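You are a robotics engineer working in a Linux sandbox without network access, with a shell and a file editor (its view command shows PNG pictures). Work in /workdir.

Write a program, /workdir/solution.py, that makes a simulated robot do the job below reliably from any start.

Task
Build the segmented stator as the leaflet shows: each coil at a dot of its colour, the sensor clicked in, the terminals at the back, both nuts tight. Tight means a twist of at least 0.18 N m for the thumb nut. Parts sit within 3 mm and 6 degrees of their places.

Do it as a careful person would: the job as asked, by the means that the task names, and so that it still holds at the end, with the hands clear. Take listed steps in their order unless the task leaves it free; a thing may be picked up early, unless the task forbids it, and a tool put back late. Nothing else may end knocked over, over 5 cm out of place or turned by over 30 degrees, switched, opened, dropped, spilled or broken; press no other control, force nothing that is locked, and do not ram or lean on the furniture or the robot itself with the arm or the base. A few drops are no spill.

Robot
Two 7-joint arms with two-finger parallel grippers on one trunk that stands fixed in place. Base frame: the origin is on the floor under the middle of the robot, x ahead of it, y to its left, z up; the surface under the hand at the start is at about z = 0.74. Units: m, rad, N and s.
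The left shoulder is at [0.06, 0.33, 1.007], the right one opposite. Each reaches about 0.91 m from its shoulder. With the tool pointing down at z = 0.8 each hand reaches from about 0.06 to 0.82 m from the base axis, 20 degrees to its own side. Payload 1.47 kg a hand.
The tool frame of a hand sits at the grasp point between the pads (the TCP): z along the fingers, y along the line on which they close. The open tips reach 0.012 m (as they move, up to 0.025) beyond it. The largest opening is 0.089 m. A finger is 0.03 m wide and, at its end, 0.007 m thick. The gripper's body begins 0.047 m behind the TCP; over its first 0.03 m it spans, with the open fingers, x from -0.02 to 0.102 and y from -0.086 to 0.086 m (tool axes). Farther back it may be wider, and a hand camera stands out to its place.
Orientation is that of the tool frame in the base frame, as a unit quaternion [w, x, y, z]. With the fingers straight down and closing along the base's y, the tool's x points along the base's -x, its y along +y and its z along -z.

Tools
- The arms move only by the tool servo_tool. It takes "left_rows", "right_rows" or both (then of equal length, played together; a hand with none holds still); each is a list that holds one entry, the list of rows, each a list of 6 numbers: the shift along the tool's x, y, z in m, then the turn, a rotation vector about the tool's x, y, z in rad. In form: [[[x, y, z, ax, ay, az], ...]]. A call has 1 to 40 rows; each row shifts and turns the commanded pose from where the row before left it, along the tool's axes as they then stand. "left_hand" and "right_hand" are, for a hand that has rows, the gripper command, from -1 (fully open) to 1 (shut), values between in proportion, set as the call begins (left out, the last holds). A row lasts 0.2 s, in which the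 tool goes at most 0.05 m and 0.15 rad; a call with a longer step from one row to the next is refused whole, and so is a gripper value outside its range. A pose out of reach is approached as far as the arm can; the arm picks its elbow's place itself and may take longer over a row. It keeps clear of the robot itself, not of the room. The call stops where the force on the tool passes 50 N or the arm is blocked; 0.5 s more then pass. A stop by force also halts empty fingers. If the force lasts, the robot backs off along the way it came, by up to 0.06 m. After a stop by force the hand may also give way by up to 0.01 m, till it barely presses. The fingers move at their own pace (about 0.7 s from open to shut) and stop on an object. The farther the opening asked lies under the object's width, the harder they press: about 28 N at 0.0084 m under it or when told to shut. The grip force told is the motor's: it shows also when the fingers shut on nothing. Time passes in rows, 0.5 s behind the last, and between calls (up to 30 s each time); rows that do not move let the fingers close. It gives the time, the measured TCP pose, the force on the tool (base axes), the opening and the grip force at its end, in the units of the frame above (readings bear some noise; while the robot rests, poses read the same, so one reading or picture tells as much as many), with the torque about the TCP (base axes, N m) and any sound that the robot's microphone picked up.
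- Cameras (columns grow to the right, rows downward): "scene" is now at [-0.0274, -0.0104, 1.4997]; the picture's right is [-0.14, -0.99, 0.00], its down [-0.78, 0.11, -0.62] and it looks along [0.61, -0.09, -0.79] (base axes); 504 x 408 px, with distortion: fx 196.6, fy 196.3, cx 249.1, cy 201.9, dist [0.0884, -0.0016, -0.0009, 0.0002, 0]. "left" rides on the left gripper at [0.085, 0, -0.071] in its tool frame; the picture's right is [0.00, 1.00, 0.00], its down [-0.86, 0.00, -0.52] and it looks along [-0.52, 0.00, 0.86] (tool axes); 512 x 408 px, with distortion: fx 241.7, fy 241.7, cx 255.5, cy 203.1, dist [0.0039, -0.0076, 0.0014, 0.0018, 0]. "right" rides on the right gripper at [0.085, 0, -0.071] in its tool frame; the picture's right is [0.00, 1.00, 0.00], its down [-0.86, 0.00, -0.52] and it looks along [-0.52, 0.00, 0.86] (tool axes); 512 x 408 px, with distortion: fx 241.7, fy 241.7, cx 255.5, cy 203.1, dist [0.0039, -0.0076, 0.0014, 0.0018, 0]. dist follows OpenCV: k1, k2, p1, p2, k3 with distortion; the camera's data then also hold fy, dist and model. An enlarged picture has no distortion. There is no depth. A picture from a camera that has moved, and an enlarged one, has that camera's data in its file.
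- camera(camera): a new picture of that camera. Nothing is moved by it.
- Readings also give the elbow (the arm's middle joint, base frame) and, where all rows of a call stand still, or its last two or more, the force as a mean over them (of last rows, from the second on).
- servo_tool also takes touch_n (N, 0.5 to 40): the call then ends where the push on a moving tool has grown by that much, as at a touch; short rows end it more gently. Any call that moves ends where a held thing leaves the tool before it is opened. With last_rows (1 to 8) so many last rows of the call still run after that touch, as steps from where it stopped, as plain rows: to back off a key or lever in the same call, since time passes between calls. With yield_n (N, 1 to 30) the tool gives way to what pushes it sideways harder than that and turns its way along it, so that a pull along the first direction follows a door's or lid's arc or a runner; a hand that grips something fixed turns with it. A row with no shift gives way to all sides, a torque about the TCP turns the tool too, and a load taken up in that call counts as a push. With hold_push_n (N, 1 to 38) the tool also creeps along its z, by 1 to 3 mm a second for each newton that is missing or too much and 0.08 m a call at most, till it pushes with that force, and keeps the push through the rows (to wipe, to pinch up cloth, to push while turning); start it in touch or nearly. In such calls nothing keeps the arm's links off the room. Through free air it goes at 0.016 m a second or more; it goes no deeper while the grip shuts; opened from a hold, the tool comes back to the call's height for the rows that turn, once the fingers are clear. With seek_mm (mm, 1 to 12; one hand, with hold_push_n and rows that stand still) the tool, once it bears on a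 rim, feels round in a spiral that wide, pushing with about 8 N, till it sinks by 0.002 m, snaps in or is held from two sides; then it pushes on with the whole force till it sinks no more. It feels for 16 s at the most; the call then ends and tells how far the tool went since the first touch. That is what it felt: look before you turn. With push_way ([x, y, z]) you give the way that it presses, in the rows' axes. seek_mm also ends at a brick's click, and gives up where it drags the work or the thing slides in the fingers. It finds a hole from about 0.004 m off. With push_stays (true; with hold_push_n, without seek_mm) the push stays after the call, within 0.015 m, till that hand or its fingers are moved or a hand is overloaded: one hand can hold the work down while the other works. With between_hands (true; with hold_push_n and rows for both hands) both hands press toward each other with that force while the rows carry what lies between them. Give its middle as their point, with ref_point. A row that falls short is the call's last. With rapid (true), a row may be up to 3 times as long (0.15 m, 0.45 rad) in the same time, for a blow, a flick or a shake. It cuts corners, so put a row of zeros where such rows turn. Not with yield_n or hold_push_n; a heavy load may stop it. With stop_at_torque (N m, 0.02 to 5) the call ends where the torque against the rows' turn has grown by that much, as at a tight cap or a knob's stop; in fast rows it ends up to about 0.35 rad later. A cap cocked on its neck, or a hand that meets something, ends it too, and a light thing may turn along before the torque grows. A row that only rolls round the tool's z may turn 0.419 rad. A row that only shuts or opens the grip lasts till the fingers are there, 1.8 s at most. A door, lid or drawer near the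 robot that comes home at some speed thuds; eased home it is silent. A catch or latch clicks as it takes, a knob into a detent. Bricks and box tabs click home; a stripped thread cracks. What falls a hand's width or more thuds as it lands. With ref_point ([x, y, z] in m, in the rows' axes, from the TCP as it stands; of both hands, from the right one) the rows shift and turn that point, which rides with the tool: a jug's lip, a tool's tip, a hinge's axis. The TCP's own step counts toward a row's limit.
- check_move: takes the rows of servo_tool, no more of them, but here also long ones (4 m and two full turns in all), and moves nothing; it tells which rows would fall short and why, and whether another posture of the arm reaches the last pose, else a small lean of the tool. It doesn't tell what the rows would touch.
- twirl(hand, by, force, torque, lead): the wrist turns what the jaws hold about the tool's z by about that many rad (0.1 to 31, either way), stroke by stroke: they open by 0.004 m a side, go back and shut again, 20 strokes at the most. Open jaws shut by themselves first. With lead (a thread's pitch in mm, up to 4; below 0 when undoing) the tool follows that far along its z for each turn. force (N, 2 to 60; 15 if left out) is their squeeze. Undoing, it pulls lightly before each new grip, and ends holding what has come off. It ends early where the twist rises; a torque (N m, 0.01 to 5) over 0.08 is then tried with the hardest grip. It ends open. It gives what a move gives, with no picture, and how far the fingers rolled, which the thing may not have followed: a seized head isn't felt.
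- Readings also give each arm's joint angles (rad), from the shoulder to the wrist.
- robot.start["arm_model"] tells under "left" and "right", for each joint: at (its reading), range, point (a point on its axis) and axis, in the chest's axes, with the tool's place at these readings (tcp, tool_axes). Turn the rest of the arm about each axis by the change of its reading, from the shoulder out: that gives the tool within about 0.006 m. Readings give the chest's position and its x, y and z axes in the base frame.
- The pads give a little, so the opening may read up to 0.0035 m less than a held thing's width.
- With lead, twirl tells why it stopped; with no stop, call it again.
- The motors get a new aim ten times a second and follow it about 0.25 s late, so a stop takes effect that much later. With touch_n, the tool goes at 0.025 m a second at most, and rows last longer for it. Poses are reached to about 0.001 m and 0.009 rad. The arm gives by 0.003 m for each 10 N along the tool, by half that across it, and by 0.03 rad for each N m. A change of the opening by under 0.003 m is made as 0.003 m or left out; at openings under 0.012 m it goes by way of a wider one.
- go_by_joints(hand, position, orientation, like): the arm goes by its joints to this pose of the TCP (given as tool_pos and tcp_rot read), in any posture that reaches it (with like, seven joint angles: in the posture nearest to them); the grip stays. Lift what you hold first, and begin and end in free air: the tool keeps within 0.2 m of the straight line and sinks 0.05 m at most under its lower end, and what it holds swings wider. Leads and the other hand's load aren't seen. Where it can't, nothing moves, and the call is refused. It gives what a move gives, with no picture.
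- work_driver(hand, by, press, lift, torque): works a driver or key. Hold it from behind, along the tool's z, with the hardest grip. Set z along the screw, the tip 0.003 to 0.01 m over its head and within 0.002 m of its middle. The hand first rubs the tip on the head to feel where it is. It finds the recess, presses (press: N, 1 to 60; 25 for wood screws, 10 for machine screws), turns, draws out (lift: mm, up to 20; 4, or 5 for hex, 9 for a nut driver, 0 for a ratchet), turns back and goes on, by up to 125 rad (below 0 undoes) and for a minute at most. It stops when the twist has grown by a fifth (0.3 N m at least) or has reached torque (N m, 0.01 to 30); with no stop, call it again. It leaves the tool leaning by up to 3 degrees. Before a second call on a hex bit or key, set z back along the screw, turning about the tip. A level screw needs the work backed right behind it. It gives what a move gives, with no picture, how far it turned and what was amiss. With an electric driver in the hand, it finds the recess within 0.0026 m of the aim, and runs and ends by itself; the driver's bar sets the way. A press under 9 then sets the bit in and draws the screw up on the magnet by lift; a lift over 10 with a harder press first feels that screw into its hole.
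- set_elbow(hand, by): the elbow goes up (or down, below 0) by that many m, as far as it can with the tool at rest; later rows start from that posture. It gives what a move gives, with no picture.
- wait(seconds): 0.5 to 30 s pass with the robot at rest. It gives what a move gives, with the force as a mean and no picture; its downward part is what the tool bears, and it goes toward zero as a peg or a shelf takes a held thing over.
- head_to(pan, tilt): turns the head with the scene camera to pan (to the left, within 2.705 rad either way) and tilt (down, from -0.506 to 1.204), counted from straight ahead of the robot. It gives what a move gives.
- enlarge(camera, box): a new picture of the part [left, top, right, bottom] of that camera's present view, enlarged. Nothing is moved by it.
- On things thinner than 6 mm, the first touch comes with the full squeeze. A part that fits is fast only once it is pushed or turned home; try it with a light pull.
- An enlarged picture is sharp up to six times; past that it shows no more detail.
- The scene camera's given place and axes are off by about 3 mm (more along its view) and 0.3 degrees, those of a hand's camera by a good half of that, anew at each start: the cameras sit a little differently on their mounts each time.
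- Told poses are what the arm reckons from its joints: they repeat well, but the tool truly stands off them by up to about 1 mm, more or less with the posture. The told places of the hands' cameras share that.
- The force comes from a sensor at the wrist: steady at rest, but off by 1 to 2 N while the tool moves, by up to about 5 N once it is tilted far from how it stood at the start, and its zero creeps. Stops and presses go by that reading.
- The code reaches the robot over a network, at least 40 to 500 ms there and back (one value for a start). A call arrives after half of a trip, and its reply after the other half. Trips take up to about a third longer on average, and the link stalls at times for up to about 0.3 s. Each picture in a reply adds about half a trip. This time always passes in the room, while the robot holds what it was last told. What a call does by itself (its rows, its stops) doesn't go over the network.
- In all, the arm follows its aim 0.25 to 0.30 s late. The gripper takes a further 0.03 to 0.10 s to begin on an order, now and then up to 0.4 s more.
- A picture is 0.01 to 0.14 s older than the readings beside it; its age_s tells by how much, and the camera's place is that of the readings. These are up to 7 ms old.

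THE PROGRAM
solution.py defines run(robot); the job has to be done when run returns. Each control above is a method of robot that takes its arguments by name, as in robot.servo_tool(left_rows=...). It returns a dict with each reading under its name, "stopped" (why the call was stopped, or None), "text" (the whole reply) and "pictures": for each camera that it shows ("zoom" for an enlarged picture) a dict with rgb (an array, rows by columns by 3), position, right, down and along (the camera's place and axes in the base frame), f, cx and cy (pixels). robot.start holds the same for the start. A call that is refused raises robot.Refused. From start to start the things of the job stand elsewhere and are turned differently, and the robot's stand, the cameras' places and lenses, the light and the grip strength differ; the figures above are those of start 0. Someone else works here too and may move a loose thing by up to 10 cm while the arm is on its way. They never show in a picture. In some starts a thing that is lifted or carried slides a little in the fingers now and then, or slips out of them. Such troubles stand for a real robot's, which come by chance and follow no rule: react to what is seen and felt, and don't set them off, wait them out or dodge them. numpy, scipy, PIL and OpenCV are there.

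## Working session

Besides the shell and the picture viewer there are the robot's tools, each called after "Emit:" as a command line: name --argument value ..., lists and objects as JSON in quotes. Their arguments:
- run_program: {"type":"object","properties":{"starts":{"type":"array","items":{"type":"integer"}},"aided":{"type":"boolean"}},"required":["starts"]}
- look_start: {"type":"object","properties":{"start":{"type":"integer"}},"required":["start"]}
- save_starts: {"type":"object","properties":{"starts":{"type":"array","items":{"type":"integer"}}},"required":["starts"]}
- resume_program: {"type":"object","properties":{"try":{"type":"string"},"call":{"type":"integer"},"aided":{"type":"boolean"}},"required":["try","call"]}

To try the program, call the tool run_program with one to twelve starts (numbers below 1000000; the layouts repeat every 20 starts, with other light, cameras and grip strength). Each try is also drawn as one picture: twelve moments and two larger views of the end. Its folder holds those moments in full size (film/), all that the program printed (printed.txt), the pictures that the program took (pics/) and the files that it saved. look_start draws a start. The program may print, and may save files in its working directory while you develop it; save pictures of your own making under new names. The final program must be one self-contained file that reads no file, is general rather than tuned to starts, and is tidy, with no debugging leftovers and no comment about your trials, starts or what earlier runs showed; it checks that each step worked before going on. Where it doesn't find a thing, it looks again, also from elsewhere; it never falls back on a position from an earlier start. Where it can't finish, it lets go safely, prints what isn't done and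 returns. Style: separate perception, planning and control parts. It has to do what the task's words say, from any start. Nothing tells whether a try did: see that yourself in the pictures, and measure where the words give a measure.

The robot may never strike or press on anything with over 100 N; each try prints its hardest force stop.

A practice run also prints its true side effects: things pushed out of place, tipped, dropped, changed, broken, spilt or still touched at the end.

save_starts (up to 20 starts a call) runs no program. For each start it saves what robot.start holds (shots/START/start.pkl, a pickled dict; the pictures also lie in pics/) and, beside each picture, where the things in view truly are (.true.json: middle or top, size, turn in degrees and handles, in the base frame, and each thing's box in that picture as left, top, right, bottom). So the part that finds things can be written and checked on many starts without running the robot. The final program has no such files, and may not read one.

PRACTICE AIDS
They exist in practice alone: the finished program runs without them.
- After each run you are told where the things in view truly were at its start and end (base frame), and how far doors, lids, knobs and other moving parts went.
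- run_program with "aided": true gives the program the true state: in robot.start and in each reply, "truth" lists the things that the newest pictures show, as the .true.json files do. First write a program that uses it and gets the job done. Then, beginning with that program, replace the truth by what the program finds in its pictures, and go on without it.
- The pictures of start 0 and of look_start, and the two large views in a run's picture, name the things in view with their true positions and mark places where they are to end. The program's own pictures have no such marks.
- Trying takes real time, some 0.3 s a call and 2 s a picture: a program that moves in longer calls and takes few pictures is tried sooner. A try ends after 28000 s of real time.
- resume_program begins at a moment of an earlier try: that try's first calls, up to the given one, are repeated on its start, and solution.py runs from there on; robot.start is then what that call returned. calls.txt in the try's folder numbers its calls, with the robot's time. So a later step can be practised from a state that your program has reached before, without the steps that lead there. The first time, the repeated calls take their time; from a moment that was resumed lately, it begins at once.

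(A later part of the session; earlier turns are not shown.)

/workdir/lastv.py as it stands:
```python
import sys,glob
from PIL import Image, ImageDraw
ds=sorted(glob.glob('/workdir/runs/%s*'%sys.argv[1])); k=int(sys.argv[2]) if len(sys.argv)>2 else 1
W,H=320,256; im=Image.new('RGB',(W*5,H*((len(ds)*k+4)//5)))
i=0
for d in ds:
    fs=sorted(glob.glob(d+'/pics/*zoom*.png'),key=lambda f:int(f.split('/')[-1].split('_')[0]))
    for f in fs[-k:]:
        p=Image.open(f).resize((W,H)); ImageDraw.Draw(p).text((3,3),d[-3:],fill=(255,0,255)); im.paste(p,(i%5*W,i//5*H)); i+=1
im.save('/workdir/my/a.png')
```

View /workdir/my/c048.png

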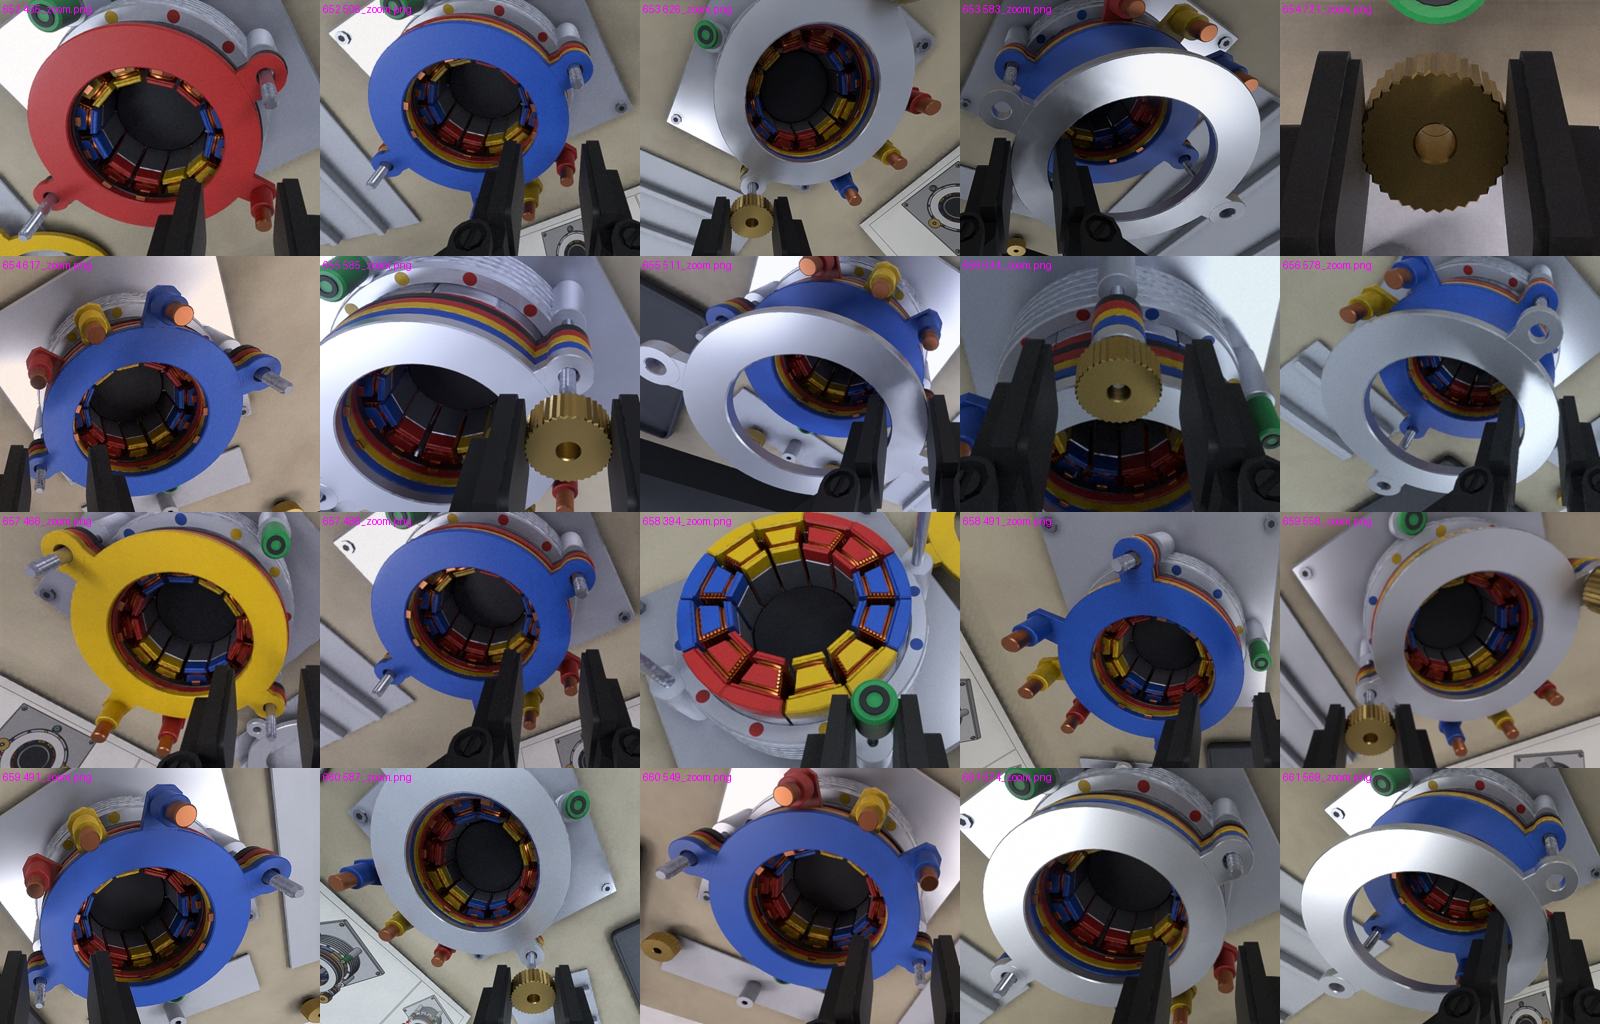

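Emit:
run_program --starts '[662,663,664,665,666,667,668,669,670,671]' --aided false

```text
start 662: the program ran to its end; ended at 1222 s after 530 calls; force stops 0; side effects: none; picture: runs/049_start662/film.png
truly, at the start (base frame, m): red coil segment middle [0.412, 0.385, 0.77], turned -7.0 degrees; red coil segment middle [0.405, 0.328, 0.77], turned -4.0 degrees; yellow coil segment middle [0.467, 0.378, 0.77], turned -10.0 degrees; yellow coil segment middle [0.46, 0.321, 0.77], turned -7.0 degrees; blue coil segment middle [0.523, 0.372, 0.77], turned -13.0 degrees; blue coil segment middle [0.516, 0.314, 0.77], turned -10.0 degrees; red coil segment middle [0.398, 0.27, 0.77], turned -1.0 degrees; red coil segment middle [0.391, 0.212, 0.77], turned 2.0 degrees; yellow coil segment middle [0.453, 0.263, 0.77], turned -4.0 degrees; yellow coil segment middle [0.446, 0.206, 0.77], turned -1.0 degrees; blue coil segment middle [0.509, 0.256, 0.77], turned -7.0 degrees; blue coil segment middle [0.502, 0.199, 0.77], turned -4.0 degrees; black bus ring middle [0.428, -0.241, 0.756], turned -93.0 degrees; red bus ring middle [0.404, -0.504, 0.762], turned -136.0 degrees; yellow bus ring middle [0.681, -0.222, 0.763], turned -13.0 degrees; blue bus ring middle [0.631, -0.464, 0.763], turned -25.0 degrees
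truly, at the end (base frame, m): red coil segment middle [0.623, -0.038, 0.778], turned -46.0 degrees; red coil segment middle [0.606, -0.049, 0.778], turned -75.0 degrees; yellow coil segment middle [0.634, -0.02, 0.778], turned -16.0 degrees; yellow coil segment middle [0.556, -0.02, 0.778], turned -165.0 degrees; blue coil segment middle [0.585, -0.049, 0.778], turned -104.0 degrees; blue coil segment middle [0.567, -0.039, 0.778], turned -135.0 degrees; red coil segment middle [0.566, 0.018, 0.778], turned 136.0 degrees; red coil segment middle [0.585, 0.029, 0.778], turned 104.0 degrees; yellow coil segment middle [0.556, 0.001, 0.778], turned 164.0 degrees; yellow coil segment middle [0.634, 0.0, 0.778], turned 15.0 degrees; blue coil segment middle [0.606, 0.029, 0.778], turned 75.0 degrees; blue coil segment middle [0.624, 0.018, 0.778], turned 44.0 degrees; black bus ring middle [0.596, -0.01, 0.806], turned -90.0 degrees; red bus ring middle [0.601, -0.01, 0.823], turned -90.0 degrees; yellow bus ring middle [0.605, -0.01, 0.828], turned -90.0 degrees; blue bus ring middle [0.6, -0.01, 0.833], turned -90.0 degrees
The stator is built.

start 663: the program ran to its end; ended at 1170 s after 517 calls; force stops 0; side effects: none; picture: runs/049_start663/film.png
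truly, at the start (base frame, m): red coil segment middle [0.333, 0.261, 0.77], turned 1.0 degrees; red coil segment middle [0.334, 0.203, 0.77], turned 4.0 degrees; yellow coil segment middle [0.389, 0.262, 0.77], turned -2.0 degrees; yellow coil segment middle [0.39, 0.204, 0.77], turned 1.0 degrees; blue coil segment middle [0.445, 0.263, 0.77], turned -5.0 degrees; blue coil segment middle [0.446, 0.205, 0.77], turned -2.0 degrees; red coil segment middle [0.334, 0.145, 0.77], turned 7.0 degrees; red coil segment middle [0.335, 0.087, 0.77], turned 10.0 degrees; yellow coil segment middle [0.39, 0.146, 0.77], turned 4.0 degrees; yellow coil segment middle [0.391, 0.088, 0.77], turned 7.0 degrees; blue coil segment middle [0.446, 0.147, 0.77], turned 1.0 degrees; blue coil segment middle [0.447, 0.089, 0.77], turned 4.0 degrees; black bus ring middle [0.463, -0.286, 0.756], turned -93.0 degrees; red bus ring middle [0.448, -0.493, 0.768], turned -45.0 degrees; yellow bus ring middle [0.613, -0.168, 0.764], turned -14.0 degrees; blue bus ring middle [0.685, -0.469, 0.766], turned 164.0 degrees
truly, at the end (base frame, m): red coil segment middle [0.573, -0.088, 0.778], turned -45.0 degrees; red coil segment middle [0.556, -0.098, 0.778], turned -75.0 degrees; yellow coil segment middle [0.583, -0.07, 0.778], turned -15.0 degrees; yellow coil segment middle [0.506, -0.07, 0.778], turned -165.0 degrees; blue coil segment middle [0.535, -0.099, 0.778], turned -105.0 degrees; blue coil segment middle [0.516, -0.089, 0.778], turned -135.0 degrees; red coil segment middle [0.516, -0.032, 0.778], turned 135.0 degrees; red coil segment middle [0.535, -0.022, 0.778], turned 105.0 degrees; yellow coil segment middle [0.506, -0.05, 0.778], turned 166.0 degrees; yellow coil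 segment middle [0.584, -0.049, 0.778], turned 15.0 degrees; blue coil segment middle [0.555, -0.021, 0.778], turned 75.0 degrees; blue coil segment middle [0.574, -0.032, 0.778], turned 44.0 degrees; black bus ring middle [0.546, -0.06, 0.806], turned -90.0 degrees; red bus ring middle [0.55, -0.059, 0.823], turned -90.0 degrees; yellow bus ring middle [0.554, -0.06, 0.828], turned -90.0 degrees; blue bus ring middle [0.55, -0.059, 0.833], turned -90.0 degrees
The stator is built.

start 664: the program ran to its end; ended at 1358 s after 563 calls; force stops 0; side effects: none; picture: runs/049_start664/film.png
truly, at the start (base frame, m): red coil segment middle [0.403, 0.376, 0.77], turned 5.0 degrees; red coil segment middle [0.408, 0.318, 0.77], turned 8.0 degrees; yellow coil segment middle [0.458, 0.381, 0.77], turned 2.0 degrees; yellow coil segment middle [0.463, 0.323, 0.77], turned 5.0 degrees; blue coil segment middle [0.514, 0.385, 0.77], turned -1.0 degrees; blue coil segment middle [0.519, 0.328, 0.77], turned 2.0 degrees; red coil segment middle [0.412, 0.26, 0.77], turned 11.0 degrees; red coil segment middle [0.417, 0.203, 0.77], turned 14.0 degrees; yellow coil segment middle [0.468, 0.265, 0.77], turned 8.0 degrees; yellow coil segment middle [0.473, 0.207, 0.77], turned 11.0 degrees; blue coil segment middle [0.524, 0.27, 0.77], turned 5.0 degrees; blue coil segment middle [0.529, 0.212, 0.77], turned 8.0 degrees; black bus ring middle [0.424, -0.233, 0.756], turned -88.0 degrees; red bus ring middle [0.401, -0.489, 0.763], turned 136.0 degrees; yellow bus ring middle [0.623, -0.145, 0.768], turned -131.0 degrees; blue bus ring middle [0.642, -0.35, 0.763], turned -95.0 degrees
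truly, at the end (base frame, m): red coil segment middle [0.623, -0.038, 0.778], turned -45.0 degrees; red coil segment middle [0.606, -0.049, 0.778], turned -75.0 degrees; yellow coil segment middle [0.634, -0.02, 0.778], turned -15.0 degrees; yellow coil segment middle [0.556, -0.02, 0.778], turned -166.0 degrees; blue coil segment middle [0.585, -0.049, 0.778], turned -105.0 degrees; blue coil segment middle [0.567, -0.039, 0.778], turned -135.0 degrees; red coil segment middle [0.567, 0.018, 0.778], turned 135.0 degrees; red coil segment middle [0.584, 0.028, 0.778], turned 105.0 degrees; yellow coil segment middle [0.557, 0.001, 0.778], turned 165.0 degrees; yellow coil segment middle [0.634, 0.0, 0.778], turned 15.0 degrees; blue coil segment middle [0.605, 0.028, 0.778], turned 75.0 degrees; blue coil segment middle [0.623, 0.018, 0.778], turned 45.0 degrees; black bus ring middle [0.595, -0.011, 0.806], turned -90.0 degrees; red bus ring middle [0.6, -0.01, 0.823], turned -90.0 degrees; yellow bus ring middle [0.605, -0.011, 0.828], turned -90.0 degrees; blue bus ring middle [0.599, -0.01, 0.833], turned -90.0 degrees
Trying again: the fingers met something 21 mm over their place at the sensor.
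The stator is built.

start 665: the program ran to its end; ended at 1374 s after 586 calls; force stops 0; side effects: none; picture: runs/049_start665/film.png
truly, at the start (base frame, m): red coil segment middle [0.337, 0.303, 0.77], turned 6.0 degrees; red coil segment middle [0.343, 0.246, 0.77], turned 9.0 degrees; yellow coil segment middle [0.392, 0.309, 0.77], turned 3.0 degrees; yellow coil segment middle [0.399, 0.252, 0.77], turned 6.0 degrees; blue coil segment middle [0.448, 0.315, 0.77], turned 0.0 degrees; blue coil segment middle [0.454, 0.258, 0.77], turned 3.0 degrees; red coil segment middle [0.349, 0.188, 0.77], turned 12.0 degrees; red coil segment middle [0.356, 0.13, 0.77], turned 15.0 degrees; yellow coil segment middle [0.405, 0.194, 0.77], turned 9.0 degrees; yellow coil segment middle [0.411, 0.136, 0.77], turned 12.0 degrees; blue coil segment middle [0.461, 0.2, 0.77], turned 6.0 degrees; blue coil segment middle [0.467, 0.142, 0.77], turned 9.0 degrees; black bus ring middle [0.424, -0.315, 0.756], turned -86.0 degrees; red bus ring middle [0.47, -0.553, 0.764], turned 1.0 degrees; yellow bus ring middle [0.619, -0.265, 0.765], turned 99.0 degrees; blue bus ring middle [0.678, -0.546, 0.763], turned 22.0 degrees
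truly, at the end (base frame, m): red coil segment middle [0.573, -0.089, 0.778], turned -45.0 degrees; red coil segment middle [0.556, -0.099, 0.778], turned -75.0 degrees; yellow coil segment middle [0.584, -0.071, 0.778], turned -16.0 degrees; yellow coil segment middle [0.506, -0.07, 0.778], turned -165.0 degrees; blue coil segment middle [0.535, -0.099, 0.778], turned -105.0 degrees; blue coil segment middle [0.517, -0.089, 0.778], turned -135.0 degrees; red coil segment middle [0.517, -0.032, 0.778], turned 135.0 degrees; red coil segment middle [0.534, -0.022, 0.778], turned 105.0 degrees; yellow coil segment middle [0.507, -0.05, 0.778], turned 165.0 degrees; yellow coil segment middle [0.584, -0.05, 0.778], turned 15.0 degrees; blue coil segment middle [0.555, -0.022, 0.778], turned 75.0 degrees; blue coil segment middle [0.573, -0.032, 0.778], turned 45.0 degrees; black bus ring middle [0.544, -0.06, 0.806], turned -90.0 degrees; red bus ring middle [0.549, -0.06, 0.823], turned -90.0 degrees; yellow bus ring middle [0.554, -0.061, 0.828], turned -90.0 degrees; blue bus ring middle [0.55, -0.061, 0.833], turned -90.0 degrees
Trying again: the sensor is not seen as it should be between the fingers.
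Trying again: the sensor is no longer where it was seen.
Trying again: the fingers met something 6 mm over their place at the yellow ring.
The stator is built.

start 666: the program ran to its end; ended at 1285 s after 551 calls; force stops 0; side effects: none; picture: runs/049_start666/film.png
truly, at the start (base frame, m): red coil segment middle [0.362, 0.204, 0.77], turned -3.0 degrees; red coil segment middle [0.36, 0.146, 0.77], turned 0.0 degrees; yellow coil segment middle [0.418, 0.201, 0.77], turned -6.0 degrees; yellow coil segment middle [0.416, 0.143, 0.77], turned -3.0 degrees; blue coil segment middle [0.474, 0.199, 0.77], turned -9.0 degrees; blue coil segment middle [0.472, 0.141, 0.77], turned -6.0 degrees; red coil segment middle [0.357, 0.088, 0.77], turned 3.0 degrees; red coil segment middle [0.355, 0.03, 0.77], turned 6.0 degrees; yellow coil segment middle [0.413, 0.085, 0.77], turned 0.0 degrees; yellow coil segment middle [0.411, 0.028, 0.77], turned 3.0 degrees; blue coil segment middle [0.469, 0.083, 0.77], turned -3.0 degrees; blue coil segment middle [0.467, 0.025, 0.77], turned 0.0 degrees; black bus ring middle [0.419, -0.368, 0.756], turned -86.0 degrees; red bus ring middle [0.412, -0.59, 0.768], turned 103.0 degrees; yellow bus ring middle [0.628, -0.303, 0.764], turned -95.0 degrees; blue bus ring middle [0.603, -0.627, 0.762], turned 100.0 degrees
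truly, at the end (base frame, m): red coil segment middle [0.574, -0.188, 0.778], turned -45.0 degrees; red coil segment middle [0.556, -0.199, 0.778], turned -75.0 degrees; yellow coil segment middle [0.584, -0.17, 0.778], turned -15.0 degrees; yellow coil segment middle [0.506, -0.17, 0.778], turned -165.0 degrees; blue coil segment middle [0.535, -0.198, 0.778], turned -105.0 degrees; blue coil segment middle [0.517, -0.188, 0.778], turned -135.0 degrees; red coil segment middle [0.517, -0.132, 0.778], turned 135.0 degrees; red coil segment middle [0.535, -0.121, 0.778], turned 105.0 degrees; yellow coil segment middle [0.507, -0.149, 0.778], turned 165.0 degrees; yellow coil segment middle [0.584, -0.15, 0.778], turned 14.0 degrees; blue coil segment middle [0.556, -0.121, 0.778], turned 75.0 degrees; blue coil segment middle [0.574, -0.131, 0.778], turned 46.0 degrees; black bus ring middle [0.545, -0.159, 0.806], turned -90.0 degrees; red bus ring middle [0.549, -0.16, 0.823], turned -90.0 degrees; yellow bus ring middle [0.554, -0.161, 0.828], turned -90.0 degrees; blue bus ring middle [0.549, -0.161, 0.833], turned -90.0 degrees
The stator is built.

start 667: the program ran to its end; ended at 1402 s after 569 calls; force stops 0; side effects: none; picture: runs/049_start667/film.png
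truly, at the start (base frame, m): red coil segment middle [0.293, 0.345, 0.77], turned 5.0 degrees; red coil segment middle [0.298, 0.287, 0.77], turned 8.0 degrees; yellow coil segment middle [0.348, 0.35, 0.77], turned 2.0 degrees; yellow coil segment middle [0.353, 0.292, 0.77], turned 5.0 degrees; blue coil segment middle [0.404, 0.355, 0.77], turned -1.0 degrees; blue coil segment middle [0.409, 0.297, 0.77], turned 2.0 degrees; red coil segment middle [0.303, 0.23, 0.77], turned 11.0 degrees; red coil segment middle [0.308, 0.172, 0.77], turned 14.0 degrees; yellow coil segment middle [0.359, 0.235, 0.77], turned 8.0 degrees; yellow coil segment middle [0.364, 0.177, 0.77], turned 11.0 degrees; blue coil segment middle [0.414, 0.24, 0.77], turned 5.0 degrees; blue coil segment middle [0.419, 0.182, 0.77], turned 8.0 degrees; black bus ring middle [0.345, -0.21, 0.756], turned -90.0 degrees; red bus ring middle [0.411, -0.479, 0.763], turned 84.0 degrees; yellow bus ring middle [0.52, -0.138, 0.768], turned 81.0 degrees; blue bus ring middle [0.622, -0.326, 0.757], turned 110.0 degrees
truly, at the end (base frame, m): red coil segment middle [0.523, -0.038, 0.778], turned -45.0 degrees; red coil segment middle [0.506, -0.049, 0.778], turned -75.0 degrees; yellow coil segment middle [0.533, -0.021, 0.778], turned -15.0 degrees; yellow coil segment middle [0.456, -0.02, 0.778], turned -167.0 degrees; blue coil segment middle [0.485, -0.049, 0.778], turned -105.0 degrees; blue coil segment middle [0.467, -0.039, 0.778], turned -135.0 degrees; red coil segment middle [0.467, 0.018, 0.778], turned 135.0 degrees; red coil segment middle [0.485, 0.028, 0.778], turned 105.0 degrees; yellow coil segment middle [0.456, 0.0, 0.778], turned 164.0 degrees; yellow coil segment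 middle [0.534, 0.0, 0.778], turned 14.0 degrees; blue coil segment middle [0.505, 0.029, 0.778], turned 76.0 degrees; blue coil segment middle [0.523, 0.018, 0.778], turned 45.0 degrees; black bus ring middle [0.496, -0.01, 0.806], turned -90.0 degrees; red bus ring middle [0.5, -0.011, 0.823], turned -90.0 degrees; yellow bus ring middle [0.505, -0.01, 0.828], turned -90.0 degrees; blue bus ring middle [0.5, -0.01, 0.833], turned -90.0 degrees
Trying again: the fingers closed to 0 mm at the sensor.
Trying again: the sensor is no longer where it was seen.
The stator is built.

start 668: the program ran to its end; ended at 1208 s after 542 calls; force stops 0; side effects: none; picture: runs/049_start668/film.png
truly, at the start (base frame, m): red coil segment middle [0.247, 0.151, 0.77], turned 4.0 degrees; red coil segment middle [0.251, 0.093, 0.77], turned 7.0 degrees; yellow coil segment middle [0.303, 0.155, 0.77], turned 1.0 degrees; yellow coil segment middle [0.307, 0.097, 0.77], turned 4.0 degrees; blue coil segment middle [0.359, 0.16, 0.77], turned -2.0 degrees; blue coil segment middle [0.363, 0.102, 0.77], turned 1.0 degrees; red coil segment middle [0.256, 0.035, 0.77], turned 10.0 degrees; red coil segment middle [0.261, -0.023, 0.77], turned 13.0 degrees; yellow coil segment middle [0.312, 0.04, 0.77], turned 7.0 degrees; yellow coil segment middle [0.316, -0.018, 0.77], turned 10.0 degrees; blue coil segment middle [0.368, 0.044, 0.77], turned 4.0 degrees; blue coil segment middle [0.372, -0.014, 0.77], turned 7.0 degrees; black bus ring middle [0.323, -0.452, 0.756], turned -94.0 degrees; red bus ring middle [0.316, -0.632, 0.768], turned -94.0 degrees; yellow bus ring middle [0.534, -0.451, 0.767], turned 162.0 degrees; blue bus ring middle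 [0.5, -0.742, 0.762], turned 110.0 degrees
truly, at the end (base frame, m): red coil segment middle [0.474, -0.238, 0.778], turned -46.0 degrees; red coil segment middle [0.456, -0.249, 0.778], turned -74.0 degrees; yellow coil segment middle [0.483, -0.22, 0.778], turned -15.0 degrees; yellow coil segment middle [0.407, -0.22, 0.778], turned -165.0 degrees; blue coil segment middle [0.435, -0.248, 0.778], turned -105.0 degrees; blue coil segment middle [0.417, -0.238, 0.778], turned -135.0 degrees; red coil segment middle [0.417, -0.182, 0.778], turned 135.0 degrees; red coil segment middle [0.435, -0.171, 0.778], turned 106.0 degrees; yellow coil segment middle [0.407, -0.2, 0.778], turned 165.0 degrees; yellow coil segment middle [0.484, -0.2, 0.778], turned 15.0 degrees; blue coil segment middle [0.455, -0.171, 0.778], turned 75.0 degrees; blue coil segment middle [0.474, -0.182, 0.778], turned 44.0 degrees; black bus ring middle [0.446, -0.21, 0.806], turned -90.0 degrees; red bus ring middle [0.451, -0.209, 0.823], turned -90.0 degrees; yellow bus ring middle [0.455, -0.21, 0.828], turned -90.0 degrees; blue bus ring middle [0.45, -0.211, 0.833], turned -90.0 degrees
The stator is built.

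start 669: the program ran to its end; ended at 1203 s after 518 calls; force stops 0; side effects: none; picture: runs/049_start669/film.png
truly, at the start (base frame, m): red coil segment middle [0.323, 0.236, 0.77], turned 1.0 degrees; red coil segment middle [0.324, 0.178, 0.77], turned 4.0 degrees; yellow coil segment middle [0.379, 0.237, 0.77], turned -2.0 degrees; yellow coil segment middle [0.38, 0.179, 0.77], turned 1.0 degrees; blue coil segment middle [0.435, 0.238, 0.77], turned -5.0 degrees; blue coil segment middle [0.436, 0.18, 0.77], turned -2.0 degrees; red coil segment middle [0.325, 0.12, 0.77], turned 7.0 degrees; red coil segment middle [0.326, 0.062, 0.77], turned 10.0 degrees; yellow coil segment middle [0.381, 0.121, 0.77], turned 4.0 degrees; yellow coil segment middle [0.382, 0.063, 0.77], turned 7.0 degrees; blue coil segment middle [0.437, 0.122, 0.77], turned 1.0 degrees; blue coil segment middle [0.438, 0.064, 0.77], turned 4.0 degrees; black bus ring middle [0.387, -0.318, 0.756], turned -95.0 degrees; red bus ring middle [0.338, -0.543, 0.766], turned 91.0 degrees; yellow bus ring middle [0.597, -0.391, 0.764], turned 90.0 degrees; blue bus ring middle [0.581, -0.578, 0.764], turned 120.0 degrees
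truly, at the end (base frame, m): red coil segment middle [0.523, -0.138, 0.778], turned -45.0 degrees; red coil segment middle [0.505, -0.149, 0.778], turned -75.0 degrees; yellow coil segment middle [0.533, -0.121, 0.778], turned -15.0 degrees; yellow coil segment middle [0.457, -0.121, 0.778], turned -165.0 degrees; blue coil segment middle [0.485, -0.148, 0.778], turned -105.0 degrees; blue coil segment middle [0.467, -0.139, 0.778], turned -136.0 degrees; red coil segment middle [0.467, -0.082, 0.778], turned 134.0 degrees; red coil segment middle [0.485, -0.072, 0.778], turned 105.0 degrees; yellow coil segment middle [0.457, -0.1, 0.778], turned 164.0 degrees; yellow coil segment middle [0.534, -0.1, 0.778], turned 15.0 degrees; blue coil segment middle [0.505, -0.071, 0.778], turned 75.0 degrees; blue coil segment middle [0.523, -0.082, 0.778], turned 45.0 degrees; black bus ring middle [0.495, -0.11, 0.806], turned -90.0 degrees; red bus ring middle [0.5, -0.11, 0.823], turned -90.0 degrees; yellow bus ring middle [0.505, -0.11, 0.828], turned -90.0 degrees; blue bus ring middle [0.5, -0.111, 0.833], turned -90.0 degrees
The stator is built.

start 670: the program ran to its end; ended at 1317 s after 609 calls; force stops 0; side effects: none; picture: runs/049_start670/film.png
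truly, at the start (base frame, m): red coil segment middle [0.469, 0.217, 0.77], turned -6.0 degrees; red coil segment middle [0.463, 0.16, 0.77], turned -3.0 degrees; yellow coil segment middle [0.524, 0.212, 0.77], turned -9.0 degrees; yellow coil segment middle [0.518, 0.154, 0.77], turned -6.0 degrees; blue coil segment middle [0.58, 0.206, 0.77], turned -12.0 degrees; blue coil segment middle [0.574, 0.148, 0.77], turned -9.0 degrees; red coil segment middle [0.457, 0.102, 0.77], turned 0.0 degrees; red coil segment middle [0.451, 0.044, 0.77], turned 3.0 degrees; yellow coil segment middle [0.512, 0.096, 0.77], turned -3.0 degrees; yellow coil segment middle [0.506, 0.039, 0.77], turned 0.0 degrees; blue coil segment middle [0.568, 0.09, 0.77], turned -6.0 degrees; blue coil segment middle [0.562, 0.033, 0.77], turned -3.0 degrees; black bus ring middle [0.49, -0.413, 0.756], turned -79.0 degrees; red bus ring middle [0.518, -0.638, 0.767], turned 12.0 degrees; yellow bus ring middle [0.727, -0.336, 0.764], turned 134.0 degrees; blue bus ring middle [0.735, -0.591, 0.764], turned 50.0 degrees
truly, at the end (base frame, m): red coil segment middle [0.674, -0.188, 0.778], turned -45.0 degrees; red coil segment middle [0.656, -0.198, 0.778], turned -75.0 degrees; yellow coil segment middle [0.684, -0.17, 0.778], turned -15.0 degrees; yellow coil segment middle [0.607, -0.17, 0.778], turned -165.0 degrees; blue coil segment middle [0.635, -0.198, 0.778], turned -105.0 degrees; blue coil segment middle [0.616, -0.188, 0.778], turned -135.0 degrees; red coil segment middle [0.617, -0.132, 0.778], turned 134.0 degrees; red coil segment middle [0.634, -0.121, 0.778], turned 105.0 degrees; yellow coil segment middle [0.606, -0.149, 0.778], turned 165.0 degrees; yellow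 coil segment middle [0.684, -0.149, 0.778], turned 15.0 degrees; blue coil segment middle [0.656, -0.121, 0.778], turned 75.0 degrees; blue coil segment middle [0.673, -0.131, 0.778], turned 44.0 degrees; black bus ring middle [0.645, -0.159, 0.806], turned -90.0 degrees; red bus ring middle [0.65, -0.159, 0.823], turned -90.0 degrees; yellow bus ring middle [0.654, -0.16, 0.828], turned -90.0 degrees; blue bus ring middle [0.65, -0.159, 0.833], turned -90.0 degrees
Trying again: the fingers met something 8 mm over their place at the blue ring.
Trying again: the fingers met something 8 mm over their place at the blue ring.
Trying again: the fingers met something 4 mm over their place at the grey ring.
The stator is built.

start 671: the program ran to its end; ended at 1316 s after 541 calls; force stops 0; side effects: none; picture: runs/049_start671/film.png
truly, at the start (base frame, m): red coil segment middle [0.246, 0.224, 0.77], turned 5.0 degrees; red coil segment middle [0.251, 0.166, 0.77], turned 8.0 degrees; yellow coil segment middle [0.302, 0.228, 0.77], turned 2.0 degrees; yellow coil segment middle [0.307, 0.171, 0.77], turned 5.0 degrees; blue coil segment middle [0.358, 0.233, 0.77], turned -1.0 degrees; blue coil segment middle [0.362, 0.175, 0.77], turned 2.0 degrees; red coil segment middle [0.255, 0.108, 0.77], turned 11.0 degrees; red coil segment middle [0.26, 0.05, 0.77], turned 14.0 degrees; yellow coil segment middle [0.311, 0.113, 0.77], turned 8.0 degrees; yellow coil segment middle [0.316, 0.055, 0.77], turned 11.0 degrees; blue coil segment middle [0.367, 0.117, 0.77], turned 5.0 degrees; blue coil segment middle [0.372, 0.059, 0.77], turned 8.0 degrees; black bus ring middle [0.344, -0.375, 0.756], turned -98.0 degrees; red bus ring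 middle [0.262, -0.595, 0.762], turned 137.0 degrees; yellow bus ring middle [0.528, -0.375, 0.768], turned -88.0 degrees; blue bus ring middle [0.544, -0.654, 0.763], turned 67.0 degrees
truly, at the end (base frame, m): red coil segment middle [0.474, -0.188, 0.778], turned -45.0 degrees; red coil segment middle [0.456, -0.199, 0.778], turned -75.0 degrees; yellow coil segment middle [0.484, -0.17, 0.778], turned -15.0 degrees; yellow coil segment middle [0.406, -0.17, 0.778], turned -165.0 degrees; blue coil segment middle [0.435, -0.198, 0.778], turned -105.0 degrees; blue coil segment middle [0.416, -0.188, 0.778], turned -136.0 degrees; red coil segment middle [0.417, -0.131, 0.778], turned 135.0 degrees; red coil segment middle [0.435, -0.122, 0.778], turned 105.0 degrees; yellow coil segment middle [0.407, -0.149, 0.778], turned 164.0 degrees; yellow coil segment middle [0.483, -0.149, 0.778], turned 15.0 degrees; blue coil segment middle [0.455, -0.121, 0.778], turned 75.0 degrees; blue coil segment middle [0.474, -0.131, 0.778], turned 45.0 degrees; black bus ring middle [0.445, -0.159, 0.806], turned -90.0 degrees; red bus ring middle [0.45, -0.16, 0.823], turned -90.0 degrees; yellow bus ring middle [0.454, -0.16, 0.828], turned -90.0 degrees; blue bus ring middle [0.45, -0.159, 0.833], turned -90.0 degrees
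The stator is built.
```

```bash
cd /workdir && python lastv.py 049 2 && python - <<'E'
import glob, numpy as np, cv2
from PIL import Image, ImageDraw
W,H=320,256
ds=sorted(glob.glob('runs/049_*'))
im=Image.new('RGB',(W*5,H*2)); im2=Image.new('RGB',(W*5,H*5)); j2=0
for i,d in enumerate(ds):
    fs=sorted(glob.glob(d+'/pics/*zoom*.png'),key=lambda f:int(f.split('/')[-1].split('_')[0]))
    sc=[]
    for f in fs[len(fs)//3:]:
        a=np.asarray(Image.open(f).convert('RGB')); h=cv2.cvtColor(a,cv2.COLOR_RGB2HSV).astype(int)
        s=(h[...,1]>110)&(h[...,2]>40)
        g=(s&(h[...,0]>50)&(h[...,0]<85)).mean()
        sc.append((f,g))
    c=sorted(sc[-22:],key=lambda x:-x[1])[0]
    p=Image.open(c[0]).convert('RGB').resize((W,H)); ImageDraw.Draw(p).text((3,3),d[-3:]+' '+c[0].split('/')[-1],fill=(255,0,255)); im.paste(p,(i%5*W,i//5*H))
    if d[-3:] in('665','667'):
        k=[n for n,x in enumerate(sc) if x[1]>0.003][0]
        for x in sc[k:k+12]:
            p=Image.open(x[0]).convert('RGB').resize((W,H)); ImageDraw.Draw(p).text((3,3),d[-3:]+' '+x[0].split('/')[-1],fill=(255,0,255)); im2.paste(p,(j2%5*W,j2//5*H)); j2+=1
im.save('my/c049.png'); im2.save('my/d049.png')
E
grep -n "def twirl" -A18 solution.py
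```

```text
1845:    def twirl(self, angle, torque):
1846-        """Screws down what is between the fingers, and tells whether the twist rose to the torque."""
1847-        reply = self.link.call("twirl", hand=self.name, by=float(np.clip(angle, 0.1, 31)), torque=torque, lead=THREAD_PITCH / MM)
1848-        self.aim, self.held = self.pose, None
1849-        return "rose to the torque" in (reply["stopped"] or "")
1850-
1851-    def look(self, points=None, margin=0.0):
1852-        """An enlarged picture that takes in some points, or all that the camera sees."""
1853-        middle = np.array([self.lens["cx"], self.lens["cy"]])
1854-        limit = np.array(self.lens["rgb"].shape[1::-1]) - 4
1855-        low, high = np.array([4, 4]), limit
1856-        if points is not None:
1857-            local = carry(inv(self.pose @ self.mount), points)
1858-            depth = np.maximum(local[:, 2:], 0.03)
1859-            pixels, spare = middle + self.lens["f"] * local[:, :2] / depth, self.lens["f"] * margin / depth
1860-            low, high = np.clip((pixels - spare).min(axis=0), 4, limit), np.clip((pixels + spare).max(axis=0), 4, limit)
1861-            half = np.minimum(max(45, *((high - low) / (2, 1.6))) * np.array([1, 0.8]), (limit - 4) / 2)
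1862-            centre = np.clip((low + high) / 2, 4 + half, limit - half)
1863-            low, high = centre - half, centre + half
```

View /workdir/my/a.png

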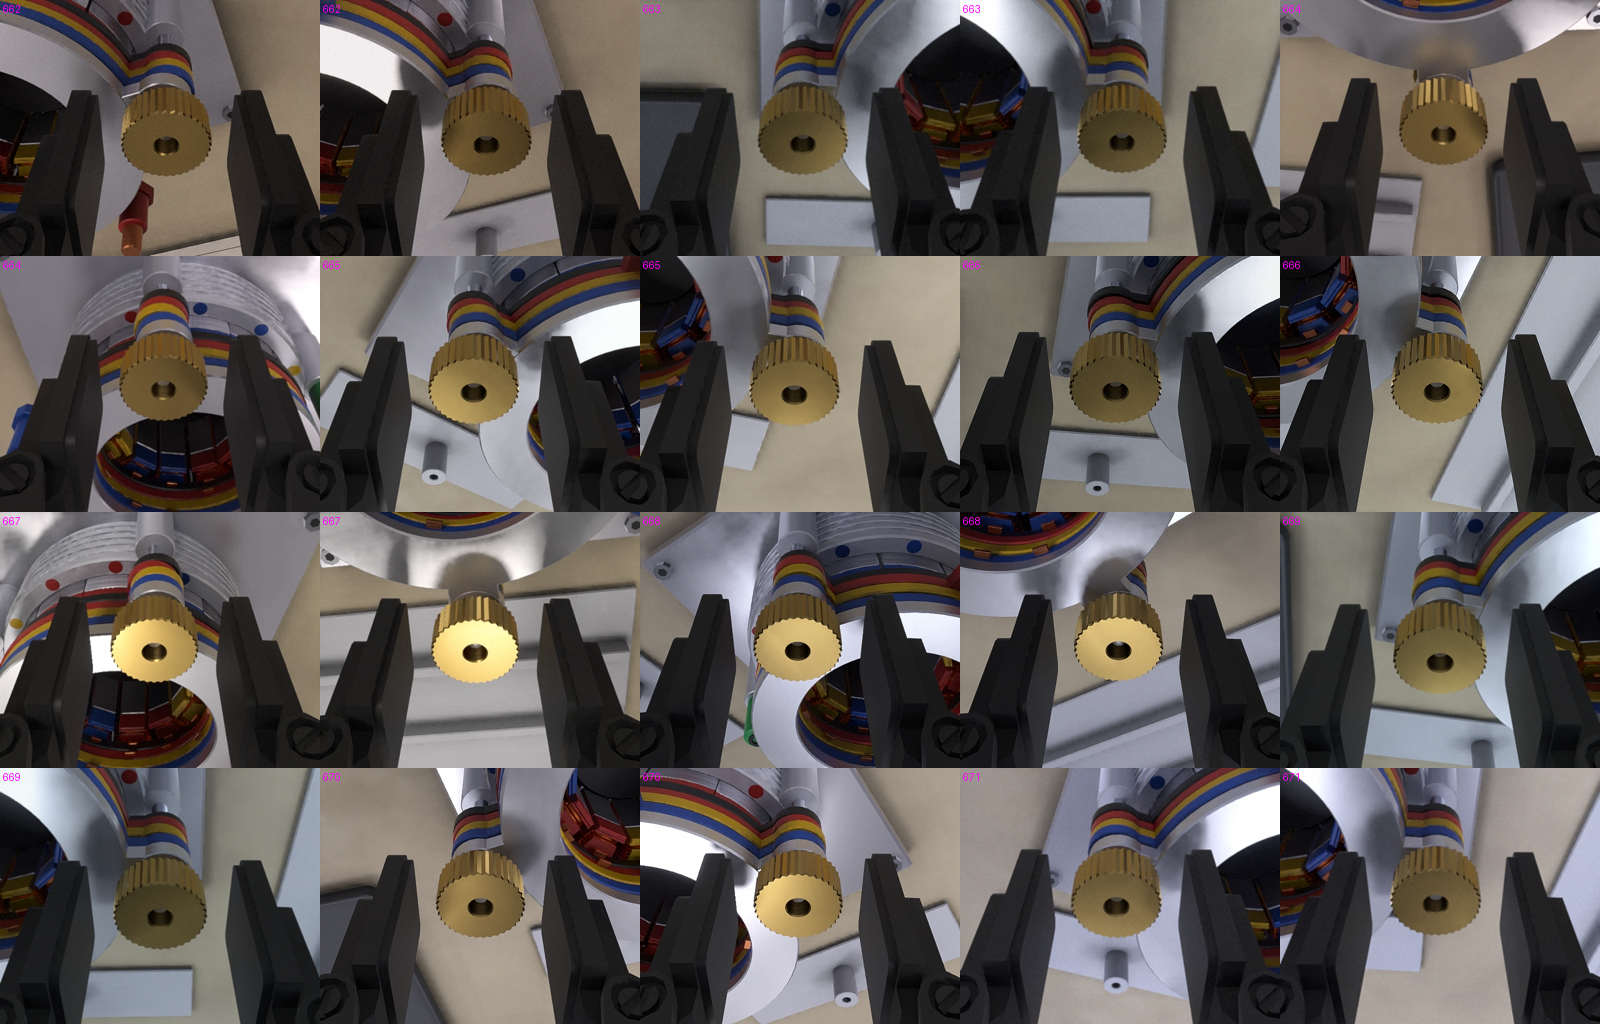

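View /workdir/my/c049.png

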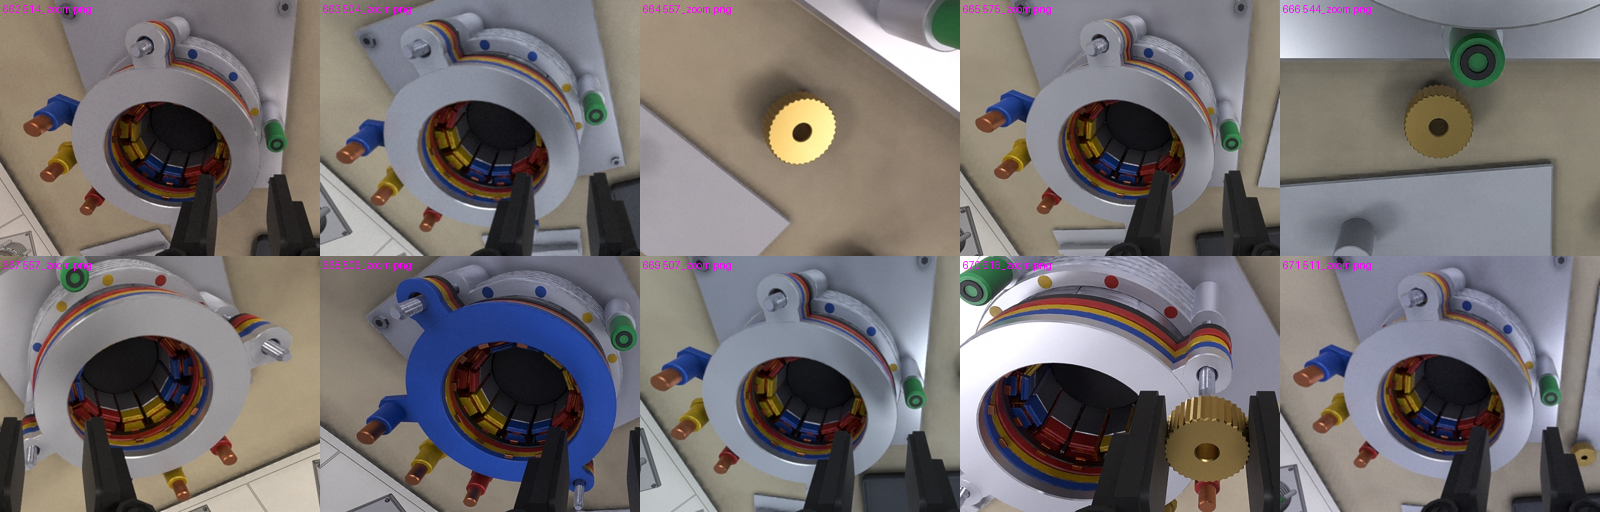

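View /workdir/my/d049.png

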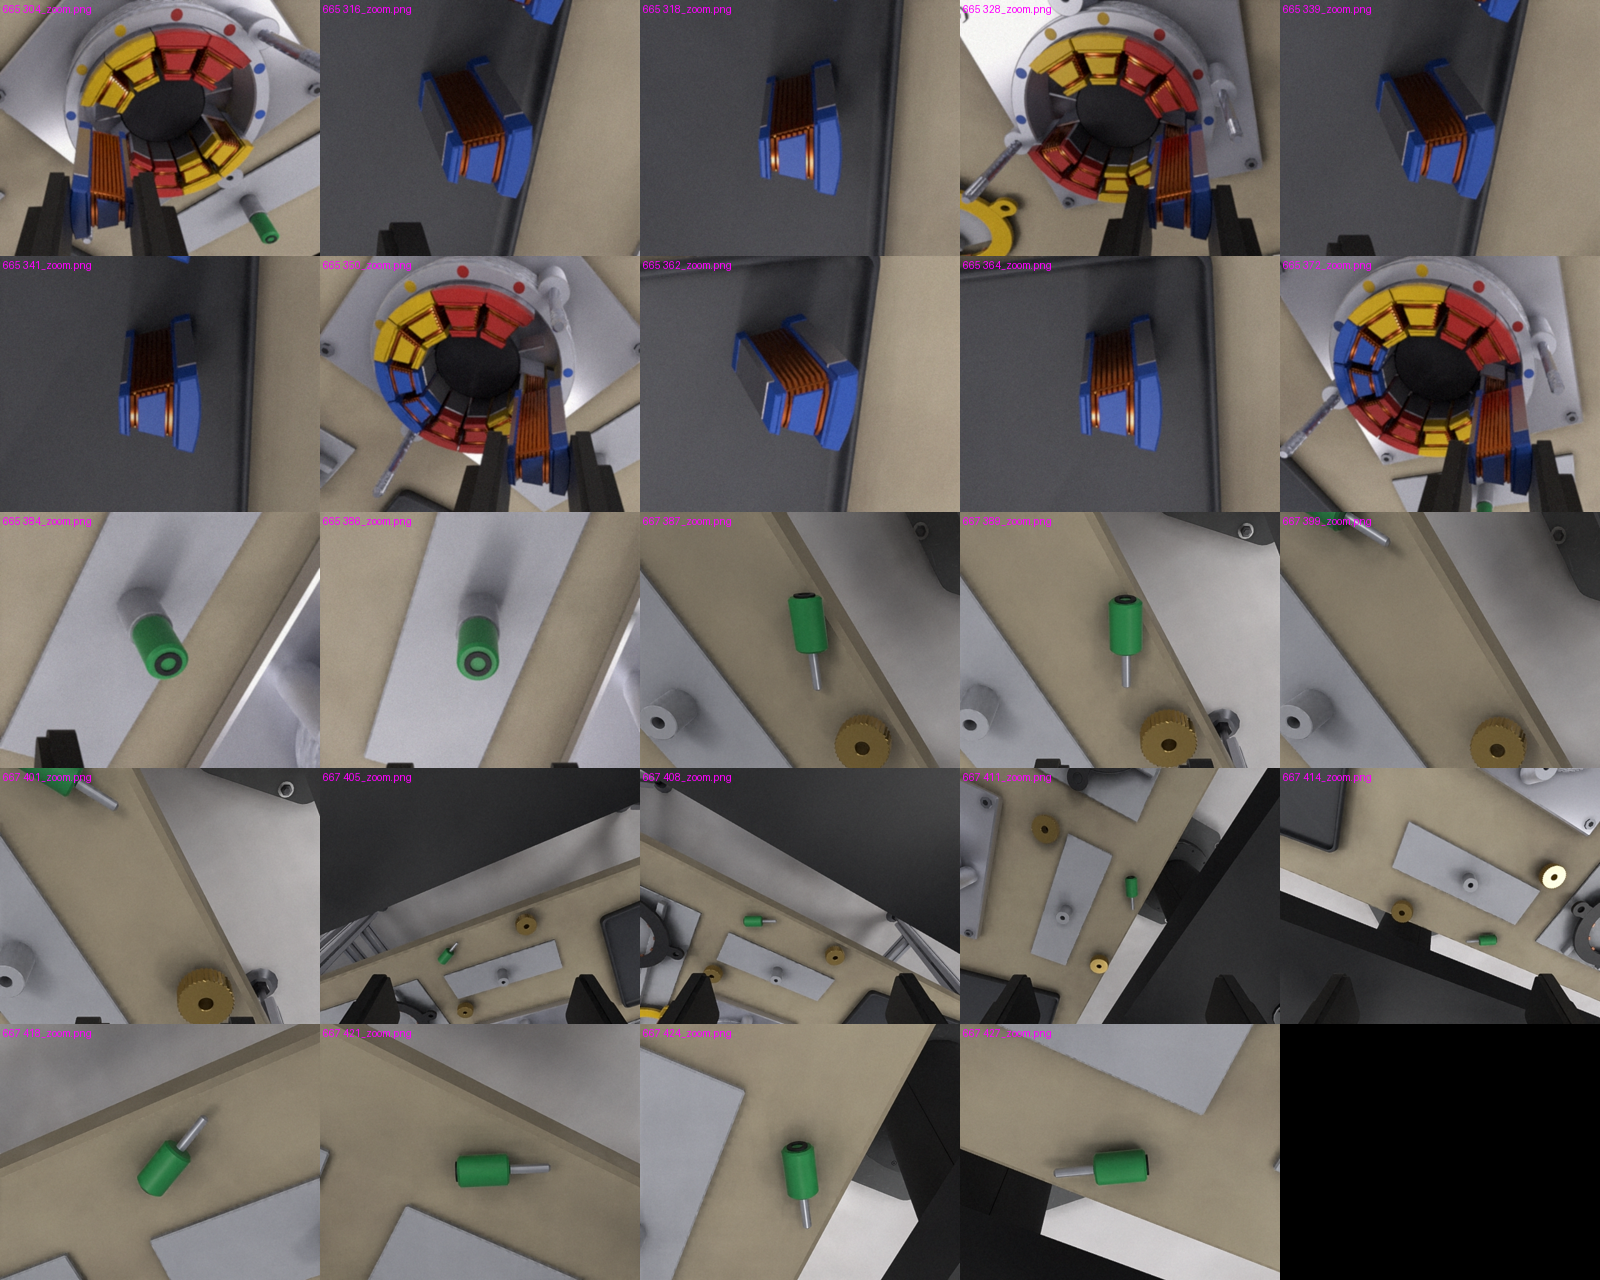

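```bash
cd /workdir && python - <<'E'
import glob
from PIL import Image, ImageDraw
W,H=400,320
fs=sorted(glob.glob('runs/049_start665/pics/*zoom*.png'),key=lambda f:int(f.split('/')[-1].split('_')[0]))
fs=[f for f in fs if int(f.split('/')[-1].split('_')[0])>386][:16]
im=Image.new('RGB',(W*4,H*4))
for j,f in enumerate(fs):
    p=Image.open(f).convert('RGB').resize((W,H)); ImageDraw.Draw(p).text((3,3),f.split('/')[-1],fill=(255,0,255)); im.paste(p,(j%4*W,j//4*H))
im.save('my/e049.png')
E
cmp solution.py runs/049_start671/solution.py && echo same
```

```text
same
```

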